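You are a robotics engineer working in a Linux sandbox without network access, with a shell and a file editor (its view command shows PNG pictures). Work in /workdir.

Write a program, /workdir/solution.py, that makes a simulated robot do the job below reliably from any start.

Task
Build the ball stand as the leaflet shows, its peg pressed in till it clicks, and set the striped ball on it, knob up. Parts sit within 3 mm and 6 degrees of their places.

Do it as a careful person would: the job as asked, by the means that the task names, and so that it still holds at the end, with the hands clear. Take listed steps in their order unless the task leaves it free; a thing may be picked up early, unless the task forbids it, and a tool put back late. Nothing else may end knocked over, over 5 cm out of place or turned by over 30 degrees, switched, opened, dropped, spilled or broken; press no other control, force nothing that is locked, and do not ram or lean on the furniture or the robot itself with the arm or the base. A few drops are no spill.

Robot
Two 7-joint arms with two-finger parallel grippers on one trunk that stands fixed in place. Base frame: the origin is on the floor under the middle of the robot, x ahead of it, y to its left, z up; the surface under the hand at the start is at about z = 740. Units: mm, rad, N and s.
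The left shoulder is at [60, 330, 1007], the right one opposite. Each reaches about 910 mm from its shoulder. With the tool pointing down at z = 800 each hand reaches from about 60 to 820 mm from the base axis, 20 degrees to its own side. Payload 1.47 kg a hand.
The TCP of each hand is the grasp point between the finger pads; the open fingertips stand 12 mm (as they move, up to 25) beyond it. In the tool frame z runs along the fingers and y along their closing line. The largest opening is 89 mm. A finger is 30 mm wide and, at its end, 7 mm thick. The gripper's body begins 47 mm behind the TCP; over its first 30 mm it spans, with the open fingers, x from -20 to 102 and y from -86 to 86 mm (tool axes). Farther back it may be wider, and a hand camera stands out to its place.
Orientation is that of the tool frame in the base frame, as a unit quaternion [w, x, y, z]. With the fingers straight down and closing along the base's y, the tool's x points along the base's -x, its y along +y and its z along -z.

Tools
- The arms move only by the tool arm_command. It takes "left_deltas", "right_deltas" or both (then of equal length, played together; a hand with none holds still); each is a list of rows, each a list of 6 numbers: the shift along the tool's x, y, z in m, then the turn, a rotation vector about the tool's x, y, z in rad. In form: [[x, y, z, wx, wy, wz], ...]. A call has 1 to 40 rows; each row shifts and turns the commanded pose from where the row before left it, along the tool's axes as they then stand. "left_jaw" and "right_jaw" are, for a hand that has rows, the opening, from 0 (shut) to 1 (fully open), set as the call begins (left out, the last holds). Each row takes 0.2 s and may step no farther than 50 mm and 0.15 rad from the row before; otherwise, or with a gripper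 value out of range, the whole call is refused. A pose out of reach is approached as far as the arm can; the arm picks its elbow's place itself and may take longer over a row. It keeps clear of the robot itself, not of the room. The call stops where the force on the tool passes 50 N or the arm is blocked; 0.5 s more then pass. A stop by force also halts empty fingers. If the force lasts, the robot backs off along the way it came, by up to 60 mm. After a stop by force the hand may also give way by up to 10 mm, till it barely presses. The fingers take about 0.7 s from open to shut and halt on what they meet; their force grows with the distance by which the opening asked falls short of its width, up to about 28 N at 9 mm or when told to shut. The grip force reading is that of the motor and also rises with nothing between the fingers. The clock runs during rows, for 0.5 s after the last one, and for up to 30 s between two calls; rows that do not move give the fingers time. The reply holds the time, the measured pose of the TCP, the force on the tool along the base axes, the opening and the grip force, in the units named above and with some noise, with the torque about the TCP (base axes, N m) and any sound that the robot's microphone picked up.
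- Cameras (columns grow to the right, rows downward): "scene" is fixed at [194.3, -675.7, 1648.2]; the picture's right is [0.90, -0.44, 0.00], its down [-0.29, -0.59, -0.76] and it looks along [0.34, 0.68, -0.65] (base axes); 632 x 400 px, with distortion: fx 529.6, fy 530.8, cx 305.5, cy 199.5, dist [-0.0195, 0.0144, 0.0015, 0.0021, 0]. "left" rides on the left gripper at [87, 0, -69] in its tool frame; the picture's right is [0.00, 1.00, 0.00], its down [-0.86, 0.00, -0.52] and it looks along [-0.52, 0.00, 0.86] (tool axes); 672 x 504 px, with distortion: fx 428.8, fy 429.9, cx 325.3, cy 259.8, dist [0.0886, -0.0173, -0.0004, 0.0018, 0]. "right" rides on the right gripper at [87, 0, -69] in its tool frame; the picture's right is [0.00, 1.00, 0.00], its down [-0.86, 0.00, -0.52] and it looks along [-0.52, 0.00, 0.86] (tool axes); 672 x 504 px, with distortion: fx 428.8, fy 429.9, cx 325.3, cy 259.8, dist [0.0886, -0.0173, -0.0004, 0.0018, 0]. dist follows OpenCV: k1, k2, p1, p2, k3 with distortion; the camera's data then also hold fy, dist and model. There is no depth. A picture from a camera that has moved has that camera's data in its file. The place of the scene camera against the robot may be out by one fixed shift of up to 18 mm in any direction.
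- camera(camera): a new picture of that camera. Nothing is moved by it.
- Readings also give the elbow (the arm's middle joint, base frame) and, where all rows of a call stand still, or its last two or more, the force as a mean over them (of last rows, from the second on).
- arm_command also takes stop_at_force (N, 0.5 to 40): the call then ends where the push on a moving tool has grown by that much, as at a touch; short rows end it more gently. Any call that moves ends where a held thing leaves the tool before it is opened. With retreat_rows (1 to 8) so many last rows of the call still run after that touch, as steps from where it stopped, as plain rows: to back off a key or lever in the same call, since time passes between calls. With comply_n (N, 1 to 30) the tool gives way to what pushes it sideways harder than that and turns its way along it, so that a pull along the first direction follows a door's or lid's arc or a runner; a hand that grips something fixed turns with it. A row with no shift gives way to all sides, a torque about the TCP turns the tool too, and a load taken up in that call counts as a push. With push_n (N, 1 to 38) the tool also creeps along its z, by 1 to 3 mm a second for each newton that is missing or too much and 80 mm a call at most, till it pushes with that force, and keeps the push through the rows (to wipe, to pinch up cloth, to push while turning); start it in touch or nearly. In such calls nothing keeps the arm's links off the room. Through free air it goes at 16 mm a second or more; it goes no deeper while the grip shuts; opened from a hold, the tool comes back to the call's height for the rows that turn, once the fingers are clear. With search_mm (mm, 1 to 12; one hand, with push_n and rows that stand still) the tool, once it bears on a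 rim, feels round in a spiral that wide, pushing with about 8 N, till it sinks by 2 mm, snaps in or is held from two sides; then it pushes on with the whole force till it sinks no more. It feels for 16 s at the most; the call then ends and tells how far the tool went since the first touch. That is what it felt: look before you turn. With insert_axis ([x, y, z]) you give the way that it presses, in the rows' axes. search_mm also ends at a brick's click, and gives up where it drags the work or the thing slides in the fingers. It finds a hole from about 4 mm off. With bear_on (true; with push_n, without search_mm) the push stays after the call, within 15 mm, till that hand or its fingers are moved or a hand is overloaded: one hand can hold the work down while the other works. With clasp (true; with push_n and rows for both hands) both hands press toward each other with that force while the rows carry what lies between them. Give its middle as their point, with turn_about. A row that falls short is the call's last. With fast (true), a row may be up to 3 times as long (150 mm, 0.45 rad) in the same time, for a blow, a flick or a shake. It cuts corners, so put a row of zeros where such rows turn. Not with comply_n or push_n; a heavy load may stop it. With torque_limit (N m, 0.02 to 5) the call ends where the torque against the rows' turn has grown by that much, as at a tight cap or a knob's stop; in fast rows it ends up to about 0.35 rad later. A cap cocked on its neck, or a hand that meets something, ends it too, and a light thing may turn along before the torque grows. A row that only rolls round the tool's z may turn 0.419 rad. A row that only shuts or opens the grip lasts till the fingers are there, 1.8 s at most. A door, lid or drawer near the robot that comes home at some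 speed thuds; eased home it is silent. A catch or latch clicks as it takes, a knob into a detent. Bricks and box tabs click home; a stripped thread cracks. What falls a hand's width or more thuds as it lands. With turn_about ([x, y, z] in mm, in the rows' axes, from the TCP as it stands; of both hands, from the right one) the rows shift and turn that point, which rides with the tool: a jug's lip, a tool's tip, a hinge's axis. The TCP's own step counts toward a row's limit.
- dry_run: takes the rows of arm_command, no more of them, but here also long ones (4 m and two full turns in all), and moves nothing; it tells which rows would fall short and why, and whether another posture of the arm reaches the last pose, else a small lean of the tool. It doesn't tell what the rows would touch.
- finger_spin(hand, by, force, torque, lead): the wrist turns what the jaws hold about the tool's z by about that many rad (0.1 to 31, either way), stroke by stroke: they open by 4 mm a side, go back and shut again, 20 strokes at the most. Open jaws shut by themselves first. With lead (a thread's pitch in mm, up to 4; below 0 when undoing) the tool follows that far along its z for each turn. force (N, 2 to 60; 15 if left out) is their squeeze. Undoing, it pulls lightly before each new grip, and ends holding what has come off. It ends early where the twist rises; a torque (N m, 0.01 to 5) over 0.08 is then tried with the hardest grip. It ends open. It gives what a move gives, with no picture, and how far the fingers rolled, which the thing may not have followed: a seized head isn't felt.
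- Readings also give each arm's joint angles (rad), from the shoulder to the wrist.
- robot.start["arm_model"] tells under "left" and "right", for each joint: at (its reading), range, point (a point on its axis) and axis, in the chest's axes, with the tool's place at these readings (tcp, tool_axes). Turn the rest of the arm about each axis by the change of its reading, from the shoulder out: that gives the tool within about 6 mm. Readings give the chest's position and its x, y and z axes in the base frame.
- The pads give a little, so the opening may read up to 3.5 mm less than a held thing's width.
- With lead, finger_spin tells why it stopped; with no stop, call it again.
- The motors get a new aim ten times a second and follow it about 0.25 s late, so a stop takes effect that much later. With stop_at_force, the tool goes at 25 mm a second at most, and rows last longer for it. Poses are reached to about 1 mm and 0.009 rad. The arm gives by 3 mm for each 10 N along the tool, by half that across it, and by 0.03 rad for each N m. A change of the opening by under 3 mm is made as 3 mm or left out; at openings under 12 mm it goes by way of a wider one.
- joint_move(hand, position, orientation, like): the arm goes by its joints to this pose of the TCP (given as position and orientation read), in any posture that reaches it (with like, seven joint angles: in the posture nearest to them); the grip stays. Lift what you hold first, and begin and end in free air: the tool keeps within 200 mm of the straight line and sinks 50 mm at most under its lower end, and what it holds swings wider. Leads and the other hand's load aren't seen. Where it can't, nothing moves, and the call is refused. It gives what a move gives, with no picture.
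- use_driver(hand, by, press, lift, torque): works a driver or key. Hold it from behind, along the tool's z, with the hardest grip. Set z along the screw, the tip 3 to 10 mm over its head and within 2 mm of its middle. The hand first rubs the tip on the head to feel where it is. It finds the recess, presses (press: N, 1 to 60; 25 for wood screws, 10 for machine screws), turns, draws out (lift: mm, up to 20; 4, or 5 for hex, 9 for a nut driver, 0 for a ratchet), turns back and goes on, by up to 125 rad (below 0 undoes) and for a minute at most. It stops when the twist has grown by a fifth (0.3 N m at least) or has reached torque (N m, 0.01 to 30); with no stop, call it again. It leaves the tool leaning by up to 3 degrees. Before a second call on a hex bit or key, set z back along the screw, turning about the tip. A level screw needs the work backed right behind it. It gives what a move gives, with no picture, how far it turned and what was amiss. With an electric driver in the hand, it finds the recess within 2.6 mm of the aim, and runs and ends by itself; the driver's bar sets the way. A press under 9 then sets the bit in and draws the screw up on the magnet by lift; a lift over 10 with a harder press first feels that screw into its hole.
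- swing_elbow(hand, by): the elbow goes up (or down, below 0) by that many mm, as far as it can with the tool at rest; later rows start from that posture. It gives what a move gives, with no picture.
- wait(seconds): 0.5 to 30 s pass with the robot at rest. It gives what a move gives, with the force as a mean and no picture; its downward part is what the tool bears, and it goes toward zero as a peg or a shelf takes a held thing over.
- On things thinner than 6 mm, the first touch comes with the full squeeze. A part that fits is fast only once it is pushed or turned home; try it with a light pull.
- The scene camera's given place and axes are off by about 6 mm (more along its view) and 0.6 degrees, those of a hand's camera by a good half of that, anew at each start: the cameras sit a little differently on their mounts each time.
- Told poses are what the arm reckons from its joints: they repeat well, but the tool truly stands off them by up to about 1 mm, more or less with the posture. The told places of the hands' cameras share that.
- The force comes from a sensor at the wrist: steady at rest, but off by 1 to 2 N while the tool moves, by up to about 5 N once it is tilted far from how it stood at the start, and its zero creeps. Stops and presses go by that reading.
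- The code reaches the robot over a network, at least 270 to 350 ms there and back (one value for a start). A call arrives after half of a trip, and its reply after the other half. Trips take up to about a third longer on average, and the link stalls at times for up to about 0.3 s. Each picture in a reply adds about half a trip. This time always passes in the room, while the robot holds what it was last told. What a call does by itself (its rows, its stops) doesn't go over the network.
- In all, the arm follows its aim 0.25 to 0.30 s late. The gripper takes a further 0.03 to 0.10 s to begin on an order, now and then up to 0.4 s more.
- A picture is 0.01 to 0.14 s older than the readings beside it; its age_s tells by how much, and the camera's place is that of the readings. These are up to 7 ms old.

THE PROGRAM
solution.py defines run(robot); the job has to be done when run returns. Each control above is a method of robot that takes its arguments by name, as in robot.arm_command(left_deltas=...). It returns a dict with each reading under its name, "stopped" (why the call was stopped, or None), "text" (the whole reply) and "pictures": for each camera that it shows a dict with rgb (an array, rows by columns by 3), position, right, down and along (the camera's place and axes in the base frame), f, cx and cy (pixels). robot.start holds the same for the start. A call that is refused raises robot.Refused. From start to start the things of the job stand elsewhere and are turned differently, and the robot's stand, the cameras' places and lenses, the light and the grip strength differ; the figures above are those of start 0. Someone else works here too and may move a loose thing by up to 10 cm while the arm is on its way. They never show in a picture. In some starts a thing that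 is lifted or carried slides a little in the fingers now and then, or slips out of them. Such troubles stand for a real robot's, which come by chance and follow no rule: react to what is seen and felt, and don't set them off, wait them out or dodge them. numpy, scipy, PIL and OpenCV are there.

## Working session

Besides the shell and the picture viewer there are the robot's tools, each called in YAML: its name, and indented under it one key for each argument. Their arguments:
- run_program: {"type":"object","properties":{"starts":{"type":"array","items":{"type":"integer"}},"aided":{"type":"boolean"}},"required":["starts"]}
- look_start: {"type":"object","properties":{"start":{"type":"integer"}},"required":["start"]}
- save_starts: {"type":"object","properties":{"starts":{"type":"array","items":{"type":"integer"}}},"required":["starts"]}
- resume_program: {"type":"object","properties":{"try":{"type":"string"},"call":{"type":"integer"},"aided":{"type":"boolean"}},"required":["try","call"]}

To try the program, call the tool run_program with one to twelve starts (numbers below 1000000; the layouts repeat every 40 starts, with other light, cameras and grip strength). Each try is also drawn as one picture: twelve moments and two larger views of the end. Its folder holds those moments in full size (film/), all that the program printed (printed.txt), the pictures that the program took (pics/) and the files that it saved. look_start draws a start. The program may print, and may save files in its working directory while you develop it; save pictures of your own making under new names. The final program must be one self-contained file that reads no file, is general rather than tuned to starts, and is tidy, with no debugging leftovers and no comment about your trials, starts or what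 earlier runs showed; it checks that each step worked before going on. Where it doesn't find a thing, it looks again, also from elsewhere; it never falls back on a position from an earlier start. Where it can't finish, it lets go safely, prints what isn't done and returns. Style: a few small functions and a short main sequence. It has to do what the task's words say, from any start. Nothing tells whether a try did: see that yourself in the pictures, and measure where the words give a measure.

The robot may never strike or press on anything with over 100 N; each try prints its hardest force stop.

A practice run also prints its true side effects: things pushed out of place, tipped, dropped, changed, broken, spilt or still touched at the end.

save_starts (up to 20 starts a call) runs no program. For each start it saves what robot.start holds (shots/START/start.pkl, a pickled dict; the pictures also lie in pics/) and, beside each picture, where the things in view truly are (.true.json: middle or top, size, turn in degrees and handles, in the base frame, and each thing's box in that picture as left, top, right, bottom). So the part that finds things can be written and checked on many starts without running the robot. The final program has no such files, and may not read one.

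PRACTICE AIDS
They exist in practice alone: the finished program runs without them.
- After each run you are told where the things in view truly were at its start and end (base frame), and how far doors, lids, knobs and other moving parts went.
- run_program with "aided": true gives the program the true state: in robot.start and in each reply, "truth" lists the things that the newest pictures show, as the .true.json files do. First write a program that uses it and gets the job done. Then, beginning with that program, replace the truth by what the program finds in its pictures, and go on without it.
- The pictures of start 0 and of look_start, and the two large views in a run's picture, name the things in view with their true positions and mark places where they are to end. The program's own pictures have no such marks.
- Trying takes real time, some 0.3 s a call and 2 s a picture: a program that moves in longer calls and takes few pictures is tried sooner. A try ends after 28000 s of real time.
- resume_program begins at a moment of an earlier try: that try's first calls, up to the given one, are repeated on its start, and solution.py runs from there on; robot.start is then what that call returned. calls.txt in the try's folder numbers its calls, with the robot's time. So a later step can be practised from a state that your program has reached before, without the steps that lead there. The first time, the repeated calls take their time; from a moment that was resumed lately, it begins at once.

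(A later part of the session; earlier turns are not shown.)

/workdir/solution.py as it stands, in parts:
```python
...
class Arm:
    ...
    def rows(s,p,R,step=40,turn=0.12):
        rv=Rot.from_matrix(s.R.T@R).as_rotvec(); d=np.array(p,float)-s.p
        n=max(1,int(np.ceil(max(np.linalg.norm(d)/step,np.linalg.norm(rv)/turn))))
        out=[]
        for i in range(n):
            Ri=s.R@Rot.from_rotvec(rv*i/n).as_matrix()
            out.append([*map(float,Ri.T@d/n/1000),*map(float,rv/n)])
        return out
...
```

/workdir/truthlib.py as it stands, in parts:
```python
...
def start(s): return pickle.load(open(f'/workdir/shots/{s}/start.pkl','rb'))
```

run_program:
  starts: [4]
  aided: true

```text
start 4: the program ran to its end; ended at 191 s after 135 calls; force stops 0; side effects: none; picture: runs/006_start4/film.png
truly, at the start (base frame, mm): lower rail middle [475.0, -119.0, 752.0], turned -121.0 degrees; cross rail middle [565.0, 233.0, 752.0], turned 92.0 degrees; slotted post middle [612.0, 119.0, 782.0], turned 22.0 degrees; slotted post middle [617.0, 199.0, 782.0], turned -80.0 degrees; slotted post middle [672.0, 133.0, 782.0], turned -87.0 degrees; slotted post middle [567.0, 103.0, 782.0], turned -6.0 degrees; top ring middle [643.0, -21.0, 745.0], turned 90.0 degrees; striped ball middle [745.0, -230.0, 801.0], turned -23.0 degrees; locking peg middle [640.0, -162.0, 748.0], turned 70.0 degrees; peg block middle [575.0, -205.0, 752.0], turned -90.0 degrees; cork ring middle [625.0, -365.0, 747.0], turned -90.0 degrees
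truly, at the end (base frame, mm): lower rail middle [475.0, -119.0, 752.0], turned -121.0 degrees; cross rail middle [565.0, 233.0, 752.0], turned 92.0 degrees; slotted post middle [612.0, 119.0, 782.0], turned 22.0 degrees; slotted post middle [617.0, 199.0, 782.0], turned -80.0 degrees; slotted post middle [672.0, 133.0, 782.0], turned -87.0 degrees; slotted post middle [567.0, 103.0, 782.0], turned -6.0 degrees; top ring middle [643.0, -21.0, 745.0], turned 90.0 degrees; striped ball middle [745.0, -230.0, 801.0], turned -23.0 degrees; locking peg middle [640.0, -162.0, 748.0], turned 70.0 degrees; peg block middle [575.0, -205.0, 752.0], turned -90.0 degrees; cork ring middle [625.0, -365.0, 747.0], turned -90.0 degrees; leaflet middle [884.0, 220.0, 873.0], turned -99.0 degrees
 | 0.714 0.213 -0.08 2.03 0.023 0.899 -0.956
g1 -0.6 -0.4 0.5 | 0.0 0.708 -0.707 0.0 | 0.716 0.211 -0.08 2.033 0.021 0.899 -0.946
g1 0.4 0.1 -1.0 | 0.0 0.708 -0.707 0.0 | 0.714 0.215 -0.08 2.032 0.023 0.897 -0.948
g1 0.4 -0.1 0.6 | 0.0 0.708 -0.707 0.0 | 0.714 0.213 -0.08 2.03 0.023 0.899 -0.948
g1 -0.4 -0.1 0.3 | -0.001 -0.705 0.71 0.001 | 0.714 0.211 -0.079 2.033 0.021 0.899 -0.955
g2 -0.1 0.0 -0.4 | -0.002 0.708 -0.706 0.003 | 0.7 0.272 -0.082 1.988 0.026 0.876 -0.965
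g2 -0.4 0.1 -0.6 | 0.001 0.708 -0.706 -0.003 | 0.698 0.279 -0.08 1.976 0.03 0.894 -0.967
g2 0.6 -0.3 1.4 | 0.001 -0.706 0.708 -0.001 | 0.696 0.274 -0.08 1.979 0.026 0.887 -0.97
g2 -0.6 0.2 -0.7 | 0.001 -0.706 0.708 -0.001 | 0.698 0.274 -0.08 1.986 0.026 0.88 -0.97
g2 0.5 0.5 0.2 | 0.001 -0.706 0.708 -0.001 | 0.696 0.274 -0.08 1.983 0.026 0.883 -0.972
g2 -0.2 -0.8 0.2 | 0.003 0.709 -0.705 -0.001 | 0.695 0.279 -0.079 1.976 0.035 0.89 -0.969
g3 0.5 0.2 -0.3 | 0.001 -0.706 0.708 -0.002 | 0.681 0.321 -0.08 1.97 0.033 0.848 -0.991
g3 -0.9 0.0 -0.6 | -0.001 -0.707 0.707 0.002 | 0.682 0.321 -0.08 1.967 0.033 0.857 -0.986
g3 0.9 0.4 1.1 | 0.0 -0.707 0.707 0.001 | 0.681 0.323 -0.08 1.962 0.033 0.862 -0.988
g3 -0.4 -0.2 -0.4 | 0.0 -0.707 0.707 0.001 | 0.681 0.323 -0.08 1.965 0.033 0.857 -0.986
g3 0.0 -0.2 -0.5 | -0.001 0.708 -0.706 0.002 | 0.682 0.319 -0.08 1.972 0.031 0.846 -0.984
g3 -0.2 0.1 0.7 | -0.001 0.708 -0.706 0.002 | 0.682 0.318 -0.08 1.97 0.031 0.85 -0.984
g4 -0.4 -0.5 -0.5 | 0.0 -0.705 0.709 0.001 | 0.705 0.326 -0.065 1.892 0.024 0.927 -0.946
g4 1.0 0.6 0.6 | 0.0 0.709 -0.705 -0.001 | 0.703 0.326 -0.066 1.888 0.026 0.93 -0.941
g4 -0.3 0.1 -0.7 | 0.0 -0.705 0.709 0.001 | 0.703 0.325 -0.063 1.894 0.024 0.927 -0.948
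g4 -0.3 -0.1 0.5 | 0.002 0.709 -0.705 0.003 | 0.702 0.319 -0.063 1.901 0.03 0.918 -0.942
g4 -0.0 -0.4 -0.4 | 0.0 -0.705 0.709 0.001 | 0.703 0.326 -0.063 1.89 0.024 0.929 -0.948
g4 0.6 0.4 0.0 | 0.0 0.709 -0.705 -0.001 | 0.702 0.326 -0.065 1.89 0.026 0.929 -0.941
g5 -1.0 -0.2 0.3 | 0.0 -0.705 0.709 0.001 | 0.693 0.236 -0.065 2.035 0.019 0.873 -0.958
g5 0.5 -0.1 0.1 | 0.0 0.708 -0.706 -0.001 | 0.693 0.239 -0.066 2.03 0.021 0.874 -0.953
g5 0.4 -0.1 0.2 | 0.0 0.708 -0.706 -0.001 | 0.693 0.239 -0.066 2.03 0.019 0.874 -0.951
g5 0.1 0.3 -0.0 | 0.002 -0.705 0.709 -0.005 | 0.693 0.23 -0.066 2.046 0.016 0.857 -0.956
g5 -0.5 0.0 0.3 | 0.0 0.708 -0.706 -0.001 | 0.693 0.237 -0.065 2.033 0.019 0.874 -0.951
g5 0.3 0.5 -1.0 | 0.0 0.708 -0.706 -0.001 | 0.691 0.241 -0.066 2.032 0.021 0.873 -0.953
```

```bash
cd /workdir/runs/006_start4; grep -E "^(a|c|d) " printed.txt | awk '{print $1,$2,$3,$4,"|",$11,$12,$13,$14,$15,$16,$17}' | head -42 ; grep -E "^(b|e|f|up) " printed.txt | awk '{printf "%s %s %s %s; ",$1,$2,$3,$4}'
```

```text
a 479.5 20.7 899.4 | 0.712 0.241 -0.082 1.943 0.024 0.962 -0.951
a 479.5 20.6 899.5 | 0.712 0.239 -0.082 1.943 0.024 0.962 -0.951
a 479.6 21.0 898.3 | 0.712 0.241 -0.082 1.944 0.024 0.958 -0.951
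a 479.6 20.9 898.5 | 0.712 0.241 -0.082 1.944 0.024 0.958 -0.951
a 480.0 19.9 897.2 | 0.712 0.246 -0.082 1.941 0.024 0.956 -0.951
a 480.0 19.9 897.4 | 0.712 0.244 -0.082 1.941 0.024 0.956 -0.951
a 479.8 19.8 896.2 | 0.712 0.246 -0.082 1.943 0.024 0.955 -0.951
a 479.8 19.8 896.3 | 0.712 0.246 -0.082 1.943 0.024 0.955 -0.951
a 479.7 19.8 895.2 | 0.712 0.248 -0.082 1.944 0.024 0.951 -0.951
a 479.7 19.8 895.3 | 0.712 0.248 -0.082 1.944 0.024 0.951 -0.951
a 479.9 19.8 894.1 | 0.712 0.25 -0.082 1.946 0.024 0.948 -0.951
a 479.9 19.8 894.2 | 0.712 0.25 -0.082 1.946 0.024 0.949 -0.951
a 479.7 19.7 893.0 | 0.712 0.251 -0.08 1.948 0.024 0.946 -0.951
a 479.7 19.7 893.1 | 0.712 0.25 -0.08 1.948 0.024 0.946 -0.951
a 480.0 20.0 892.1 | 0.712 0.251 -0.08 1.948 0.024 0.942 -0.951
a 480.0 20.0 892.3 | 0.712 0.251 -0.08 1.948 0.024 0.944 -0.951
a 479.8 19.9 891.2 | 0.71 0.253 -0.08 1.95 0.024 0.941 -0.951
a 479.8 19.9 891.4 | 0.712 0.253 -0.08 1.95 0.024 0.941 -0.951
a 479.7 20.1 890.1 | 0.71 0.255 -0.08 1.951 0.024 0.939 -0.951
a 479.7 20.1 890.3 | 0.71 0.255 -0.08 1.951 0.024 0.939 -0.951
a 479.8 19.7 889.2 | 0.71 0.257 -0.08 1.951 0.026 0.935 -0.951
a 479.8 19.7 889.3 | 0.71 0.255 -0.08 1.951 0.026 0.935 -0.951
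a 480.0 20.1 888.3 | 0.71 0.257 -0.08 1.953 0.026 0.934 -0.951
a 480.1 20.0 888.3 | 0.71 0.257 -0.08 1.953 0.026 0.934 -0.951
c 479.2 19.3 863.5 | 0.707 0.291 -0.075 1.981 0.028 0.869 -0.953
c 479.3 19.4 863.5 | 0.707 0.291 -0.075 1.981 0.028 0.869 -0.953
c 479.3 19.4 863.5 | 0.707 0.291 -0.075 1.981 0.028 0.869 -0.953
c 479.3 19.4 863.5 | 0.707 0.291 -0.075 1.981 0.028 0.869 -0.953
c 479.7 18.5 863.5 | 0.709 0.295 -0.073 1.977 0.028 0.871 -0.951
c 479.8 18.6 863.5 | 0.707 0.295 -0.075 1.977 0.028 0.871 -0.951
c 479.8 18.6 863.5 | 0.707 0.295 -0.075 1.977 0.028 0.871 -0.951
c 479.8 18.6 863.5 | 0.707 0.295 -0.075 1.977 0.028 0.871 -0.951
c 480.1 17.8 863.8 | 0.709 0.297 -0.073 1.974 0.028 0.873 -0.951
c 480.1 17.8 863.8 | 0.709 0.297 -0.073 1.974 0.028 0.873 -0.951
c 479.1 17.3 863.5 | 0.709 0.295 -0.073 1.976 0.028 0.871 -0.949
c 479.6 16.3 863.6 | 0.71 0.298 -0.073 1.972 0.028 0.873 -0.948
c 479.6 16.4 863.6 | 0.71 0.298 -0.073 1.972 0.028 0.873 -0.948
c 479.6 16.4 863.6 | 0.71 0.298 -0.073 1.972 0.028 0.873 -0.948
c 479.6 16.4 863.6 | 0.71 0.298 -0.073 1.972 0.028 0.873 -0.948
c 480.0 15.5 863.9 | 0.71 0.3 -0.072 1.969 0.028 0.874 -0.946
d 480.0 15.5 863.9 | 0.71 0.3 -0.072 1.969 0.028 0.874 -0.948
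d 479.1 14.8 863.8 | 0.712 0.298 -0.072 1.97 0.028 0.873 -0.944
b 479.6 20.8 886.0; b 479.8 20.8 884.0; b 479.8 20.8 882.2; b 479.9 20.8 880.2; b 480.0 20.8 878.4; b 479.6 20.8 876.2; b 479.8 20.7 874.2; b 479.8 21.0 872.2; b 479.8 20.7 870.3; b 480.0 20.9 868.5; b 480.1 20.7 866.6; b 479.9 20.6 864.7; up 474.5 15.5 874.7; e 474.6 15.3 864.4; up 474.9 15.3 874.2; e 474.9 15.2 864.2; up 474.7 15.5 873.9; e 474.6 15.2 864.0; up 474.5 15.5 873.9; e 474.7 15.4 864.2; up 474.5 15.5 874.4; e 474.9 15.4 864.1; up 474.3 15.7 874.2; e 474.6 15.6 863.9; up 474.8 15.3 874.3; e 474.9 15.2 864.5; up 475.1 15.4 874.1; e 475.3 15.3 864.3; up 474.6 15.9 873.6; f 475.0 15.3 863.8; up 474.8 15.6 874.1; f 474.7 15.9 864.2; up 474.9 15.6 874.3; f 475.4 15.4 864.1; up 474.9 15.8 873.9; f 474.9 15.5 864.3; up 474.3 15.9 874.6; f 475.0 15.6 864.4; up 474.9 15.6 873.9; f 475.4 15.4 864.2; 
```

```bash
cd /workdir && cat > dev/p0_head.py <<'E'
"""Builds the ball stand of the leaflet and sets the striped ball on it.

Every part is a small solid model that is fitted to the edges in the hand cameras' pictures. Lengths are in mm
and poses are 4 x 4 matrices in the base frame.
"""
import itertools
from dataclasses import dataclass

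import cv2
import numpy as np
from scipy.spatial.transform import Rotation

TABLE = 740.0
X, Y, Z = np.eye(3)


class Trouble(Exception):
    """A step did not work out."""


# ---------------------------------------------------------------- poses

def shift(x=0.0, y=0.0, z=0.0):
    pose = np.eye(4)
    pose[:3, 3] = x, y, z
    return pose


def twist(step):
    """The pose made of a shift (mm) and a rotation vector (rad)."""
    pose = shift(*step[:3])
    pose[:3, :3] = cv2.Rodrigues(np.array(step[3:], float))[0]
    return pose


def untwist(pose):
    return np.r_[pose[:3, 3], Rotation.from_matrix(pose[:3, :3]).as_rotvec()]


def turn(axis, degrees):
    return twist(np.r_[0, 0, 0, np.radians(degrees) * axis])


def inverse(pose):
    return np.linalg.inv(pose)


def apply(pose, points):
    return points @ pose[:3, :3].T + pose[:3, 3]


def unit(vectors):
    return vectors / np.maximum(np.linalg.norm(vectors, axis=-1, keepdims=True), 1e-9)


def angle(a, b):
    return np.degrees(np.arccos(np.clip(unit(a) @ unit(b), -1, 1)))


def heading(vector):
    return np.degrees(np.arctan2(vector[1], vector[0]))


def wrap(degrees):
    return (degrees + 180) % 360 - 180


def apart(a, b):
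    """Distance and angle (degrees) between two poses."""
    step = untwist(inverse(a) @ b)
    return np.linalg.norm(step[:3]), np.degrees(np.linalg.norm(step[3:]))


def on_table(x, y, yaw=0.0):
    return shift(x, y, TABLE) @ turn(Z, yaw)


def swing(a, b):
    """The shortest rotation vector that takes direction a to direction b."""
    return unit(np.cross(a, b)) * np.radians(angle(a, b))


def tool_pose(position, yaw, lean=(0, 0, 0)):
    """The tool pointing down, turned by yaw and then leant by a rotation vector."""
    return twist(np.r_[position, lean]) @ turn(Z, yaw) @ turn(Y, 180)


def yaw_and_lean(pose):
    lean = swing(-Z, pose[:3, 2])
    return heading(-(twist(np.r_[0, 0, 0, -lean]) @ pose)[:3, 0]), lean

E
cat > dev/t4.py <<'E'
import pickle
CAMERA=np.array([87.,0,-69]); LOOK=np.array([-0.517,0,0.856])
class Arm:
    def __init__(s,robot,name):
        s.robot,s.name=robot,name; s.side=1 if name=='left' else -1; s.shoulder=np.array([60,330*s.side,1007.]); s.read(robot.start)
    def read(s,r):
        w,x,y,z=r[s.name+'_orientation']; s.pose=shift(*r[s.name+'_position']); s.pose[:3,:3]=Rotation.from_quat([x,y,z,w]).as_matrix()
        s.joints=r[s.name+'_joint angles']; s.opening=r[s.name+'_opening']; return r
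    def path(s,goal):
        a=s.pose; ya,la=yaw_and_lean(a); yb,lb=yaw_and_lean(goal)
        mid=heading(a[:3,3]-s.shoulder)+180+s.side*np.degrees(s.joints[6]); ya=mid+wrap(ya-mid)
        mid=heading(goal[:3,3]-s.shoulder)+180; yb=mid+wrap(yb-mid)
        n=int(max(np.linalg.norm(goal[:3,3]-a[:3,3])/40,(np.radians(abs(yb-ya))+np.linalg.norm(lb-la))/0.14))+1
        return [tool_pose(a[:3,3]+t*(goal[:3,3]-a[:3,3]),ya+t*(yb-ya),la+t*(lb-la)) for t in np.linspace(0,1,n+1)]
    def go(s,goal):
        P=s.path(goal); rows=[(untwist(inverse(a)@b)*[1e-3,1e-3,1e-3,1,1,1]).tolist() for a,b in zip(P,P[1:])]+[[0.]*6]
        for i in range(0,len(rows),40): r=s.read(s.robot.arm_command(**{s.name+'_deltas':rows[i:i+40]}))
        print(s.name,np.round(apart(s.pose,goal),1),s.joints,r['stopped'],r['time_s'])
    def look(s):
        p=s.robot.camera(camera=s.name)['pictures'][s.name]; p.update(hand=s.name,opening=s.opening,tool=s.pose); return p
def viewpoint(eye,yaw,pitch):
    T=turn(Z,yaw)@turn(Y,pitch)@turn(Y,180)
    return shift(*(np.array(eye)-T[:3,:3]@CAMERA))@T
def run(robot):
    arms=[Arm(robot,n) for n in ('left','right')]
    pics=[]
    for a in arms:
        p=dict(robot.start['pictures'][a.name]); p.update(hand=a.name,opening=a.opening,tool=a.pose); pics.append(p)
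    for a in arms: a.go(tool_pose([400,520*a.side,1020],180+0*a.side))
    for a in arms:
        k=a.side
        for (x,y,z),yaw,pitch in [((480,330,1080),180,31),((730,330,1080),180,31),((730,90,1080),180,31),((480,90,1080),180,31),((420,120,1040),10,0),((560,0,980),90,0),((600,330,980),270,0)]:
            a.go(viewpoint((x,y*k,z),yaw*k,pitch)); pics.append(a.look())
        a.go(tool_pose([400,520*a.side,1020],180))
    pickle.dump((pics,robot.start.get('truth')),open('pics.pkl','wb'))
E
cat dev/p0_head.py dev/t4.py > solution.py
```

```text
(no output)
```

run_program:
  starts: [13]
  aided: true

```text
start 13: the program ran to its end; ended at 75 s after 32 calls; force stops 0; side effects: none; picture: runs/007_start13/film.png
truly, at the start (base frame, mm): lower rail middle [690.0, 25.0, 752.0], turned 40.0 degrees; cross rail middle [434.0, 239.0, 752.0], turned -56.0 degrees; slotted post middle [603.0, 139.0, 782.0], turned -1.0 degrees; slotted post middle [558.0, 160.0, 782.0], turned -58.0 degrees; slotted post middle [704.0, 161.0, 782.0], turned -97.0 degrees; slotted post middle [613.0, 263.0, 782.0], turned 21.0 degrees; top ring middle [835.0, -220.0, 745.0], turned 35.0 degrees; striped ball middle [828.0, -418.0, 781.0], turned 161.0 degrees; locking peg middle [512.0, 113.0, 748.0], turned -44.0 degrees; peg block middle [525.0, -155.0, 752.0], turned -90.0 degrees; cork ring middle [575.0, -315.0, 747.0], turned -90.0 degrees
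truly, at the end (base frame, mm): lower rail middle [690.0, 25.0, 752.0], turned 40.0 degrees; cross rail middle [434.0, 239.0, 752.0], turned -56.0 degrees; slotted post middle [603.0, 139.0, 782.0], turned -1.0 degrees; slotted post middle [558.0, 160.0, 782.0], turned -58.0 degrees; slotted post middle [704.0, 161.0, 782.0], turned -97.0 degrees; slotted post middle [613.0, 263.0, 782.0], turned 21.0 degrees; top ring middle [835.0, -220.0, 745.0], turned 35.0 degrees; striped ball middle [828.0, -418.0, 781.0], turned 161.0 degrees; locking peg middle [512.0, 113.0, 748.0], turned -44.0 degrees; cork ring middle [575.0, -315.0, 747.0], turned -90.0 degrees
left [0.7 0.2] [-0.148, -0.316, -0.319, 2.194, -0.099, 1.25, -0.421] None 5.6
right [1.2 0.3] [0.384, -0.435, -0.757, 2.182, -0.304, 1.297, -0.237] None 11.3
left [1.1 0.4] [-0.016, -0.668, 0.016, 2.812, 0.017, 0.464, -0.014] None 13.4
left [0.9 0.2] [-0.017, 0.215, 0.019, 1.967, -0.007, 0.417, 0.005] None 16.4
left [0.4 0.2] [0.41, 0.375, -0.01, 1.719, -0.375, 0.572, 0.67] None 19.4
left [0.6 0.3] [0.557, -0.323, 0.098, 2.506, -0.552, 0.585, 1.061] None 22.4
left [0.6 0.5] [0.747, 0.059, -0.347, 1.962, 0.03, 1.127, -2.574] None 29.3
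left [0.6 0.2] [0.873, 0.375, -0.482, 1.765, 0.194, 1.051, -1.25] None 32.9
left [0.8 0.2] [1.068, 0.557, -1.091, 1.789, 0.545, 1.134, 1.367] None 39.0
left [1.  0.3] [0.904, -0.817, -1.033, 2.145, -0.681, 1.51, 0.099] None 43.1
right [1.  0.1] [0.328, -0.705, -0.361, 2.798, -0.468, 0.504, 0.337] None 45.2
right [0.4 0.3] [0.499, 0.248, -0.52, 1.962, 0.257, 0.429, -0.182] None 48.2
right [1.  0.2] [0.906, 0.433, -0.576, 1.728, 0.019, 0.543, 0.415] None 51.1
right [0.7 0.3] [1.271, -0.377, -0.569, 2.47, -0.86, 0.733, 1.279] None 54.1
right [1.2 0.3] [2.217, -0.597, -1.543, 1.925, -0.623, 1.297, -2.096] None 60.9
right [0.9 0.3] [2.733, -0.574, -2.091, 1.749, -0.541, 1.145, -0.763] None 64.7
right [1.  0.2] [2.653, -0.4, -2.398, 1.803, -0.307, 1.056, 1.939] None 70.9
right [0.5 0.3] [2.068, 0.344, -2.649, 2.19, 0.166, 1.258, -0.66] None 74.9
```

```bash
cd /workdir; cat > dev/mos.py <<'E'
import cv2,numpy as np
def mosaic(ims,out,n=4,s=0.5,bgr=False):
    ims=[cv2.resize(np.ascontiguousarray(i if bgr else i[...,::-1]),None,fx=s,fy=s,interpolation=cv2.INTER_AREA if s<1 else cv2.INTER_CUBIC) for i in ims]
    while len(ims)%n: ims.append(ims[0]*0)
    cv2.imwrite(out,np.vstack([np.hstack(ims[r:r+n]) for r in range(0,len(ims),n)]))
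E
python3 -c "
import sys;sys.path.insert(0,'dev')
from mos import *;import pickle
P,T=pickle.load(open('runs/007_start13/pics.pkl','rb'))
mosaic([p['rgb'] for p in P],'v/a.png')
"
```

```text
(no output)
```

View /workdir/v/a.png

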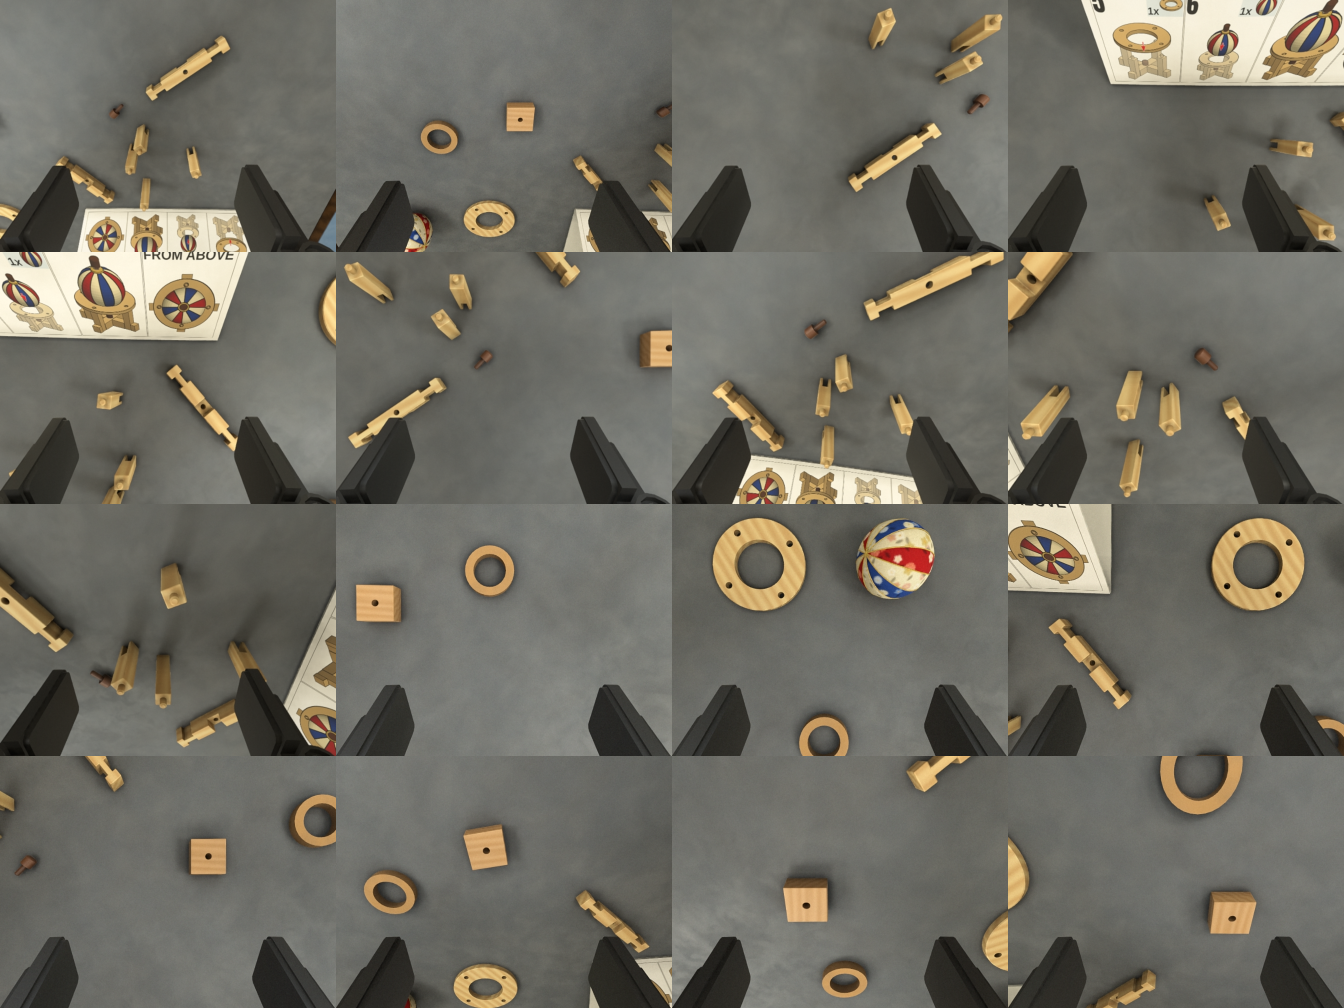

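```bash
cd /workdir && python3 - <<'E'
s=open('dev/t4.py').read()
s=s[:s.index('def run(')]+'''
def park(a):
    T=tool_pose([430,480*a.side,1030],180)
    a.go(T)
    x,y,z,w=Rotation.from_matrix(T[:3,:3]).as_quat()
    r=a.read(a.robot.joint_move(hand=a.name,position=T[:3,3].tolist(),orientation=[w,x,y,z],like=[-0.38,-0.25,0,2.2,0,1.2,-0.38]))
    print('reset',a.joints,r['time_s'])
def run(robot):
    arms=[Arm(robot,n) for n in ('left','right')]
    pics=[]
    for a in arms:
        p=dict(robot.start['pictures'][a.name]); p.update(hand=a.name,opening=a.opening,tool=a.pose); pics.append(p)
    for a in arms: park(a)
    for a in arms:
        k=a.side
        for (x,y,z),yaw,pitch in [((480,340,1140),180,31),((720,340,1140),180,31),((720,70,1140),180,31),((480,70,1140),180,31),((400,170,1080),20,0),((590,30,1020),90,0),((620,400,1020),270,0)]:
            a.go(viewpoint((x,y*k,z),yaw*k,pitch)); pics.append(a.look())
        park(a)
    pickle.dump((pics,robot.start.get('truth')),open('pics.pkl','wb'))
'''
open('dev/t4.py','w').write(s)
E
cat dev/p0_head.py dev/t4.py > solution.py
```

```text
(no output)
```

run_program:
  starts: [2,3,9,23,34,35]
  aided: true

```text
start 2: the program ran to its end; ended at 82 s after 36 calls; force stops 0; side effects: none; picture: runs/008_start2/film.png
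truly, at the start (base frame, mm): lower rail middle [561.0, -73.0, 752.0], turned -92.0 degrees; cross rail middle [445.0, -89.0, 752.0], turned -5.0 degrees; slotted post middle [475.0, -24.0, 782.0], turned 1.0 degrees; slotted post middle [539.0, 34.0, 782.0], turned -113.0 degrees; slotted post middle [657.0, 107.0, 782.0], turned -101.0 degrees; slotted post middle [619.0, 35.0, 782.0], turned -38.0 degrees; top ring middle [811.0, -189.0, 745.0], turned -157.0 degrees; striped ball middle [809.0, -183.0, 799.0], turned -52.0 degrees; locking peg middle [422.0, -159.0, 748.0], turned -15.0 degrees; peg block middle [525.0, -255.0, 752.0], turned -90.0 degrees; cork ring middle [575.0, -415.0, 747.0], turned -90.0 degrees
truly, at the end (base frame, mm): lower rail middle [561.0, -73.0, 752.0], turned -92.0 degrees; cross rail middle [445.0, -89.0, 752.0], turned -5.0 degrees; slotted post middle [475.0, -24.0, 782.0], turned 1.0 degrees; slotted post middle [539.0, 34.0, 782.0], turned -113.0 degrees; slotted post middle [657.0, 107.0, 782.0], turned -101.0 degrees; slotted post middle [619.0, 35.0, 782.0], turned -38.0 degrees; top ring middle [811.0, -189.0, 745.0], turned -157.0 degrees; striped ball middle [809.0, -183.0, 799.0], turned -52.0 degrees; peg block middle [525.0, -255.0, 752.0], turned -90.0 degrees
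left [0.6 0.3] [-0.044, -0.283, -0.302, 2.138, -0.084, 1.276, -0.311] None 5.6
reset [-0.377, -0.269, -0.009, 2.138, 0.002, 1.272, -0.387] 7.1
right [0.6 0.2] [0.478, -0.377, -0.738, 2.128, -0.258, 1.311, -0.154] None 12.8
reset [-0.37, -0.267, -0.01, 2.138, -0.003, 1.271, -0.38] 14.8
left [1.  0.7] [-0.211, -0.744, 0.168, 2.669, 0.213, 0.682, -0.182] None 16.7
left [2.2 0.2] [-0.269, 0.129, 0.262, 1.902, -0.042, 0.576, 0.01] None 19.6
left [1.9 0.6] [0.18, 0.332, 0.319, 1.623, -0.497, 0.752, 0.74] None 22.8
left [0.6 0.2] [0.25, -0.386, 0.431, 2.363, -0.269, 0.723, 0.855] None 25.6
left [0.9 0.2] [0.552, -0.12, -0.239, 2.044, -0.03, 1.215, -2.47] None 32.1
left [0.9 0.2] [0.583, 0.36, -0.236, 1.634, 0.087, 1.159, -1.243] None 35.6
left [1.5 0.2] [0.689, 0.426, -0.796, 1.669, 0.328, 1.185, 1.382] None 41.8
left [1.  0.3] [0.667, -0.456, -0.873, 2.121, -0.358, 1.342, -0.07] None 45.9
reset [-0.375, -0.267, -0.01, 2.136, 0.0, 1.274, -0.387] 48.1
right [1.7 0.3] [-0.206, -0.75, 0.155, 2.669, 0.213, 0.688, -0.187] None 50.0
right [1.2 0.6] [-0.264, 0.124, 0.255, 1.915, -0.026, 0.564, -0.005] None 53.1
right [1.2 0.3] [0.195, 0.347, 0.305, 1.597, -0.49, 0.775, 0.742] None 56.3
right [0.9 0.3] [0.244, -0.384, 0.433, 2.363, -0.271, 0.723, 0.853] None 59.4
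right [1.2 0.5] [0.55, -0.122, -0.237, 2.042, -0.031, 1.215, -2.473] None 65.8
right [1.1 0.2] [0.579, 0.36, -0.234, 1.635, 0.087, 1.157, -1.243] None 69.3
right [0.8 0.3] [0.696, 0.429, -0.803, 1.667, 0.33, 1.19, 1.381] None 75.6
right [0.4 0.3] [0.672, -0.464, -0.878, 2.126, -0.361, 1.339, -0.068] None 79.6
reset [-0.367, -0.269, -0.016, 2.138, -0.005, 1.272, -0.38] 81.8

start 3: the program ran to its end; ended at 82 s after 36 calls; force stops 0; side effects: none; picture: runs/008_start3/film.png
truly, at the start (base frame, mm): lower rail middle [439.0, 30.0, 752.0], turned -13.0 degrees; cross rail middle [558.0, 333.0, 752.0], turned -17.0 degrees; slotted post middle [557.0, 178.0, 782.0], turned 11.0 degrees; slotted post middle [459.0, 144.0, 782.0], turned -92.0 degrees; slotted post middle [520.0, 208.0, 782.0], turned -78.0 degrees; slotted post middle [518.0, 143.0, 782.0], turned -25.0 degrees; top ring middle [703.0, -203.0, 745.0], turned 177.0 degrees; striped ball middle [410.0, -238.0, 801.0], turned -162.0 degrees; locking peg middle [683.0, -47.0, 748.0], turned 43.0 degrees; peg block middle [525.0, -155.0, 752.0], turned -90.0 degrees; cork ring middle [575.0, -315.0, 747.0], turned -90.0 degrees; leaflet middle [814.0, 303.0, 873.0], turned -97.0 degrees
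truly, at the end (base frame, mm): lower rail middle [439.0, 30.0, 752.0], turned -13.0 degrees; cross rail middle [558.0, 333.0, 752.0], turned -17.0 degrees; slotted post middle [557.0, 178.0, 782.0], turned 11.0 degrees; slotted post middle [459.0, 144.0, 782.0], turned -92.0 degrees; slotted post middle [520.0, 208.0, 782.0], turned -78.0 degrees; slotted post middle [518.0, 143.0, 782.0], turned -25.0 degrees; top ring middle [703.0, -203.0, 745.0], turned 177.0 degrees; striped ball middle [410.0, -238.0, 801.0], turned -162.0 degrees; locking peg middle [683.0, -47.0, 748.0], turned 43.0 degrees; cork ring middle [575.0, -315.0, 747.0], turned -90.0 degrees; peg block middle [525.0, -155.0, 752.0], turned -90.0 degrees
left [0.5 0.3] [0.565, -0.415, -0.803, 2.129, -0.305, 1.318, -0.115] None 5.6
reset [-0.379, -0.269, -0.005, 2.14, -0.005, 1.272, -0.384] 7.8
right [0.4 0.3] [0.363, -0.349, -0.646, 2.135, -0.22, 1.293, -0.19] None 13.7
reset [-0.379, -0.267, -0.005, 2.136, -0.002, 1.274, -0.384] 15.6
left [1.2 0.4] [-0.206, -0.742, 0.155, 2.667, 0.225, 0.681, -0.194] None 17.5
left [0.5 0.4] [-0.274, 0.126, 0.267, 1.908, -0.054, 0.574, 0.023] None 20.4
left [2.  0.4] [0.18, 0.339, 0.325, 1.609, -0.501, 0.768, 0.745] None 23.4
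left [0.7 0.4] [0.239, -0.389, 0.435, 2.37, -0.257, 0.709, 0.838] None 26.3
left [0.3 0.3] [0.545, -0.119, -0.234, 2.04, -0.03, 1.222, -2.468] None 32.7
left [1.1 0.2] [0.576, 0.354, -0.229, 1.635, 0.086, 1.157, -1.243] None 36.2
left [1.1 0.2] [0.693, 0.421, -0.799, 1.674, 0.326, 1.183, 1.382] None 42.4
left [1.7 0.3] [0.675, -0.457, -0.876, 2.119, -0.358, 1.346, -0.063] None 46.6
reset [-0.368, -0.269, -0.014, 2.138, -0.005, 1.271, -0.38] 48.8
right [0.7 0.3] [-0.209, -0.747, 0.164, 2.672, 0.22, 0.674, -0.19] None 50.8
right [0.2 0.2] [-0.274, 0.124, 0.267, 1.913, -0.044, 0.564, 0.014] None 53.7
right [1.1 0.4] [0.178, 0.344, 0.326, 1.599, -0.485, 0.778, 0.73] None 56.9
right [0.7 0.1] [0.239, -0.389, 0.44, 2.365, -0.262, 0.719, 0.846] None 59.8
right [0.6 0.3] [0.543, -0.124, -0.232, 2.047, -0.031, 1.21, -2.471] None 66.2
right [0.2 0.2] [0.572, 0.361, -0.229, 1.628, 0.089, 1.164, -1.246] None 69.7
right [0.8 0.4] [0.696, 0.426, -0.801, 1.669, 0.321, 1.19, 1.389] None 75.9
right [1.6 0.2] [0.658, -0.45, -0.874, 2.124, -0.349, 1.333, -0.08] None 80.0
reset [-0.38, -0.269, -0.005, 2.136, 0.0, 1.272, -0.387] 82.2

start 9: the program ran to its end; ended at 82 s after 36 calls; force stops 0; side effects: none; picture: runs/008_start9/film.png
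truly, at the start (base frame, mm): lower rail middle [503.0, 24.0, 752.0], turned 96.0 degrees; cross rail middle [550.0, 204.0, 752.0], turned 95.0 degrees; slotted post middle [662.0, 104.0, 782.0], turned -17.0 degrees; slotted post middle [495.0, 275.0, 782.0], turned -81.0 degrees; slotted post middle [614.0, 237.0, 782.0], turned -103.0 degrees; slotted post middle [728.0, 285.0, 782.0], turned 4.0 degrees; top ring middle [733.0, -14.0, 745.0], turned -104.0 degrees; striped ball middle [645.0, -191.0, 783.0], turned -33.0 degrees; locking peg middle [616.0, 0.0, 748.0], turned 1.0 degrees; peg block middle [575.0, -105.0, 752.0], turned -90.0 degrees; cork ring middle [625.0, -265.0, 747.0], turned -90.0 degrees
truly, at the end (base frame, mm): lower rail middle [503.0, 24.0, 752.0], turned 96.0 degrees; cross rail middle [550.0, 204.0, 752.0], turned 95.0 degrees; slotted post middle [662.0, 104.0, 782.0], turned -17.0 degrees; slotted post middle [495.0, 275.0, 782.0], turned -81.0 degrees; slotted post middle [614.0, 237.0, 782.0], turned -103.0 degrees; slotted post middle [728.0, 285.0, 782.0], turned 4.0 degrees; top ring middle [733.0, -14.0, 745.0], turned -104.0 degrees; striped ball middle [645.0, -191.0, 783.0], turned -33.0 degrees; locking peg middle [616.0, 0.0, 748.0], turned 1.0 degrees; cork ring middle [625.0, -265.0, 747.0], turned -90.0 degrees
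left [0.7 0.5] [0.466, -0.379, -0.731, 2.133, -0.255, 1.302, -0.155] None 5.6
reset [-0.368, -0.267, -0.016, 2.136, -0.007, 1.274, -0.379] 7.6
right [0.6 0.2] [0.471, -0.375, -0.731, 2.129, -0.257, 1.306, -0.159] None 13.4
reset [-0.37, -0.267, -0.016, 2.136, -0.002, 1.274, -0.386] 15.4
left [0.1 0.4] [-0.194, -0.745, 0.145, 2.672, 0.218, 0.677, -0.199] None 17.2
left [1.  0.2] [-0.264, 0.124, 0.253, 1.915, -0.044, 0.565, 0.012] None 20.0
left [0.8 0.2] [0.19, 0.346, 0.312, 1.6, -0.494, 0.771, 0.742] None 23.1
left [1.5 0.1] [0.237, -0.389, 0.438, 2.363, -0.258, 0.723, 0.841] None 26.1
left [0.9 0.3] [0.548, -0.12, -0.234, 2.044, -0.03, 1.215, -2.471] None 32.5
left [0.8 0.2] [0.576, 0.358, -0.232, 1.635, 0.087, 1.157, -1.244] None 36.0
left [0.6 0.4] [0.689, 0.421, -0.792, 1.672, 0.323, 1.187, 1.384] None 42.2
left [1.6 0.5] [0.656, -0.447, -0.866, 2.117, -0.347, 1.346, -0.07] None 46.3
reset [-0.374, -0.271, -0.012, 2.14, -0.002, 1.269, -0.382] 48.5
right [1.2 0.4] [-0.201, -0.747, 0.159, 2.677, 0.209, 0.668, -0.183] None 50.4
right [0.6 0.1] [-0.271, 0.126, 0.262, 1.911, -0.04, 0.567, 0.01] None 53.4
right [1.2 0.3] [0.182, 0.339, 0.321, 1.609, -0.49, 0.768, 0.737] None 56.5
right [1.  0.3] [0.251, -0.389, 0.428, 2.367, -0.265, 0.717, 0.845] None 59.3
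right [1.1 0.5] [0.553, -0.124, -0.241, 2.046, -0.033, 1.22, -2.459] None 65.6
right [1.1 0.2] [0.581, 0.361, -0.236, 1.63, 0.094, 1.159, -1.25] None 69.0
right [1.  0.3] [0.693, 0.426, -0.799, 1.67, 0.328, 1.187, 1.384] None 75.3
right [0.6 0.4] [0.672, -0.468, -0.878, 2.129, -0.368, 1.335, -0.065] None 79.2
reset [-0.372, -0.269, -0.012, 2.136, -0.003, 1.272, -0.384] 81.5

start 23: the program ran to its end; ended at 80 s after 36 calls; force stops 0; side effects: none; picture: runs/008_start23/film.png
truly, at the start (base frame, mm): lower rail middle [532.0, 63.0, 752.0], turned -6.0 degrees; cross rail middle [745.0, 270.0, 752.0], turned 106.0 degrees; slotted post middle [512.0, 234.0, 782.0], turned -23.0 degrees; slotted post middle [687.0, 322.0, 782.0], turned -90.0 degrees; slotted post middle [683.0, 179.0, 782.0], turned -71.0 degrees; slotted post middle [674.0, 243.0, 782.0], turned 3.0 degrees; top ring middle [700.0, -135.0, 745.0], turned -96.0 degrees; striped ball middle [736.0, -146.0, 811.0], turned -110.0 degrees; locking peg middle [579.0, -12.0, 748.0], turned 5.0 degrees; peg block middle [525.0, -105.0, 752.0], turned -90.0 degrees; cork ring middle [575.0, -265.0, 747.0], turned -90.0 degrees
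truly, at the end (base frame, mm): lower rail middle [532.0, 63.0, 752.0], turned -6.0 degrees; cross rail middle [745.0, 270.0, 752.0], turned 106.0 degrees; slotted post middle [512.0, 234.0, 782.0], turned -23.0 degrees; slotted post middle [687.0, 322.0, 782.0], turned -90.0 degrees; slotted post middle [683.0, 179.0, 782.0], turned -71.0 degrees; slotted post middle [674.0, 243.0, 782.0], turned 3.0 degrees; top ring middle [700.0, -135.0, 745.0], turned -96.0 degrees; striped ball middle [736.0, -146.0, 811.0], turned -110.0 degrees; locking peg middle [579.0, -12.0, 748.0], turned 5.0 degrees; cork ring middle [575.0, -265.0, 747.0], turned -90.0 degrees
left [0.7 0.2] [-0.401, -0.265, 0.017, 2.135, 0.003, 1.276, -0.387] None 5.6
reset [-0.403, -0.265, 0.017, 2.135, 0.003, 1.276, -0.386] 6.8
right [1.2 0.3] [-0.08, -0.279, -0.272, 2.14, -0.073, 1.272, -0.319] None 12.5
reset [-0.374, -0.269, -0.01, 2.136, 0.002, 1.274, -0.386] 13.9
left [1.2 0.3] [-0.223, -0.754, 0.171, 2.676, 0.246, 0.679, -0.22] None 15.8
left [0.7 0.4] [-0.291, 0.126, 0.283, 1.915, -0.049, 0.56, 0.019] None 18.8
left [1.2 0.2] [0.169, 0.344, 0.337, 1.602, -0.501, 0.78, 0.744] None 21.9
left [0.4 0.4] [0.274, -0.384, 0.405, 2.367, -0.276, 0.717, 0.855] None 24.8
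left [1.1 0.4] [0.572, -0.127, -0.257, 2.047, -0.038, 1.213, -2.466] None 31.2
left [1.9 0.7] [0.593, 0.37, -0.255, 1.621, 0.099, 1.175, -1.255] None 34.6
left [1.2 0.3] [0.705, 0.419, -0.81, 1.679, 0.326, 1.182, 1.386] None 40.8
left [0.9 0.3] [0.663, -0.461, -0.869, 2.128, -0.36, 1.335, -0.063] None 44.8
reset [-0.367, -0.264, -0.016, 2.133, -0.005, 1.278, -0.379] 47.0
right [1.2 0.4] [-0.204, -0.747, 0.159, 2.676, 0.213, 0.674, -0.192] None 48.9
right [1.1 0.2] [-0.269, 0.126, 0.26, 1.911, -0.037, 0.571, 0.005] None 51.7
right [0.8 0.1] [0.187, 0.344, 0.316, 1.6, -0.489, 0.771, 0.737] None 54.8
right [1.6 0.1] [0.251, -0.387, 0.428, 2.37, -0.267, 0.714, 0.85] None 57.8
right [2.  0.2] [0.553, -0.122, -0.243, 2.04, -0.031, 1.218, -2.468] None 64.2
right [1.4 0.5] [0.583, 0.361, -0.236, 1.63, 0.082, 1.162, -1.246] None 67.5
right [0.6 0.2] [0.693, 0.417, -0.794, 1.679, 0.321, 1.18, 1.389] None 73.8
right [1.1 0.4] [0.653, -0.456, -0.866, 2.131, -0.351, 1.33, -0.072] None 77.8
reset [-0.37, -0.265, -0.012, 2.135, -0.005, 1.274, -0.379] 80.0

start 34: the program ran to its end; ended at 83 s after 36 calls; force stops 0; side effects: none; picture: runs/008_start34/film.png
truly, at the start (base frame, mm): lower rail middle [633.0, -176.0, 752.0], turned -90.0 degrees; cross rail middle [738.0, -42.0, 752.0], turned -24.0 degrees; slotted post middle [645.0, 49.0, 782.0], turned -27.0 degrees; slotted post middle [631.0, 124.0, 782.0], turned -59.0 degrees; slotted post middle [698.0, 118.0, 782.0], turned -122.0 degrees; slotted post middle [712.0, 231.0, 782.0], turned 9.0 degrees; top ring middle [483.0, 29.0, 745.0], turned -37.0 degrees; striped ball middle [580.0, -121.0, 785.0], turned -153.0 degrees; locking peg middle [480.0, -229.0, 748.0], turned 152.0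 degrees; peg block middle [575.0, -205.0, 752.0], turned -90.0 degrees; cork ring middle [625.0, -365.0, 747.0], turned -90.0 degrees
truly, at the end (base frame, mm): lower rail middle [633.0, -176.0, 752.0], turned -90.0 degrees; cross rail middle [738.0, -42.0, 752.0], turned -24.0 degrees; slotted post middle [645.0, 49.0, 782.0], turned -27.0 degrees; slotted post middle [631.0, 124.0, 782.0], turned -59.0 degrees; slotted post middle [698.0, 118.0, 782.0], turned -122.0 degrees; slotted post middle [712.0, 231.0, 782.0], turned 9.0 degrees; top ring middle [483.0, 29.0, 745.0], turned -37.0 degrees; striped ball middle [580.0, -121.0, 785.0], turned -153.0 degrees; locking peg middle [480.0, -229.0, 748.0], turned 152.0 degrees
left [0.4 0.4] [-0.058, -0.279, -0.293, 2.135, -0.077, 1.278, -0.312] None 5.6
reset [-0.367, -0.267, -0.014, 2.136, -0.005, 1.274, -0.379] 7.1
right [1.2 0.2] [0.449, -0.367, -0.716, 2.126, -0.244, 1.307, -0.168] None 12.9
reset [-0.38, -0.269, -0.003, 2.136, 0.0, 1.274, -0.387] 14.9
left [0.3 0.2] [-0.197, -0.749, 0.148, 2.676, 0.216, 0.674, -0.192] None 16.9
left [0.9 0.3] [-0.257, 0.127, 0.246, 1.906, -0.03, 0.574, -0.002] None 20.0
left [1.4 0.5] [0.152, 0.349, 0.361, 1.6, -0.525, 0.78, 0.757] None 23.1
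left [1.2 0.3] [0.251, -0.389, 0.424, 2.368, -0.264, 0.716, 0.846] None 25.9
left [0.7 0.4] [0.56, -0.12, -0.25, 2.04, -0.028, 1.222, -2.468] None 32.5
left [0.6 0.5] [0.59, 0.361, -0.244, 1.632, 0.086, 1.161, -1.248] None 36.0
left [0.7 0.2] [0.7, 0.422, -0.805, 1.674, 0.326, 1.185, 1.388] None 42.3
left [1.  0.2] [0.667, -0.463, -0.874, 2.126, -0.36, 1.339, -0.066] None 46.4
reset [-0.363, -0.269, -0.017, 2.14, -0.007, 1.272, -0.379] 48.7
right [0.7 0.3] [-0.209, -0.75, 0.162, 2.676, 0.218, 0.674, -0.194] None 50.7
right [1.  0.3] [-0.279, 0.129, 0.271, 1.906, -0.04, 0.572, 0.01] None 53.9
right [1.  0.2] [0.182, 0.344, 0.321, 1.602, -0.501, 0.773, 0.745] None 57.1
right [0.5 0.3] [0.241, -0.387, 0.436, 2.363, -0.267, 0.721, 0.85] None 60.2
right [0.7 0.5] [0.557, -0.126, -0.246, 2.049, -0.026, 1.21, -2.477] None 66.7
right [0.9 0.2] [0.585, 0.358, -0.241, 1.637, 0.091, 1.155, -1.246] None 70.2
right [0.5 0.2] [0.698, 0.428, -0.805, 1.667, 0.326, 1.19, 1.386] None 76.4
right [0.7 0.4] [0.677, -0.464, -0.885, 2.122, -0.363, 1.342, -0.07] None 80.5
reset [-0.37, -0.267, -0.017, 2.136, 0.0, 1.274, -0.386] 82.8

start 35: the program ran to its end; ended at 80 s after 36 calls; force stops 0; side effects: none; picture: runs/008_start35/film.png
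truly, at the start (base frame, mm): lower rail middle [533.0, 55.0, 752.0], turned -64.0 degrees; cross rail middle [551.0, 369.0, 752.0], turned 29.0 degrees; slotted post middle [612.0, 121.0, 782.0], turned 29.0 degrees; slotted post middle [522.0, 205.0, 782.0], turned -73.0 degrees; slotted post middle [669.0, 158.0, 782.0], turned -75.0 degrees; slotted post middle [633.0, 223.0, 782.0], turned 0.0 degrees; top ring middle [760.0, -94.0, 745.0], turned -93.0 degrees; striped ball middle [586.0, -123.0, 785.0], turned -81.0 degrees; locking peg middle [450.0, -176.0, 748.0], turned 112.0 degrees; peg block middle [525.0, -155.0, 752.0], turned -90.0 degrees; cork ring middle [575.0, -315.0, 747.0], turned -90.0 degrees; leaflet middle [851.0, 236.0, 873.0], turned -89.0 degrees
truly, at the end (base frame, mm): lower rail middle [533.0, 55.0, 752.0], turned -64.0 degrees; cross rail middle [551.0, 369.0, 752.0], turned 29.0 degrees; slotted post middle [612.0, 121.0, 782.0], turned 29.0 degrees; slotted post middle [522.0, 205.0, 782.0], turned -73.0 degrees; slotted post middle [669.0, 158.0, 782.0], turned -75.0 degrees; slotted post middle [633.0, 223.0, 782.0], turned 0.0 degrees; top ring middle [760.0, -94.0, 745.0], turned -93.0 degrees; striped ball middle [586.0, -123.0, 785.0], turned -81.0 degrees; cork ring middle [575.0, -315.0, 747.0], turned -90.0 degrees
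left [0.8 0.3] [0.435, -0.374, -0.705, 2.135, -0.244, 1.3, -0.166] None 5.5
reset [-0.367, -0.267, -0.016, 2.138, -0.007, 1.271, -0.38] 7.5
right [1.3 0.3] [0.468, -0.379, -0.73, 2.128, -0.255, 1.307, -0.155] None 13.2
reset [-0.375, -0.265, -0.007, 2.135, -0.005, 1.274, -0.379] 15.2
left [0.8 0.4] [-0.199, -0.747, 0.15, 2.67, 0.215, 0.679, -0.187] None 17.0
left [1.4 0.4] [-0.253, 0.124, 0.246, 1.913, -0.031, 0.564, -0.002] None 20.0
left [1.2 0.4] [0.15, 0.353, 0.361, 1.597, -0.517, 0.782, 0.749] None 22.9
left [1.5 0.2] [0.258, -0.382, 0.424, 2.363, -0.272, 0.721, 0.859] None 25.8
left [0.2 0.2] [0.562, -0.126, -0.248, 2.047, -0.033, 1.213, -2.463] None 32.1
left [0.4 0.4] [0.586, 0.365, -0.244, 1.621, 0.094, 1.173, -1.251] None 35.4
left [0.4 0.2] [0.7, 0.421, -0.805, 1.679, 0.328, 1.178, 1.384] None 41.5
left [0.9 0.3] [0.66, -0.463, -0.871, 2.129, -0.356, 1.333, -0.072] None 45.4
reset [-0.372, -0.267, -0.012, 2.136, -0.005, 1.272, -0.384] 47.6
right [1.2 0.6] [-0.202, -0.754, 0.152, 2.679, 0.222, 0.674, -0.204] None 49.5
right [1.5 0.2] [-0.267, 0.127, 0.258, 1.911, -0.04, 0.569, 0.009] None 52.4
right [1.4 0.2] [0.187, 0.344, 0.314, 1.597, -0.487, 0.773, 0.735] None 55.5
right [1.1 0.1] [0.244, -0.389, 0.433, 2.37, -0.262, 0.716, 0.846] None 58.5
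right [0.8 0.3] [0.55, -0.124, -0.237, 2.046, -0.033, 1.211, -2.464] None 64.7
right [0.9 0.5] [0.576, 0.367, -0.232, 1.621, 0.091, 1.173, -1.25] None 68.0
right [1.  0.4] [0.717, 0.429, -0.829, 1.681, 0.344, 1.18, 1.37] None 74.2
right [1.5 0.6] [0.667, -0.464, -0.869, 2.129, -0.367, 1.337, -0.054] None 78.1
reset [-0.374, -0.267, -0.01, 2.138, -0.002, 1.272, -0.382] 80.3
```

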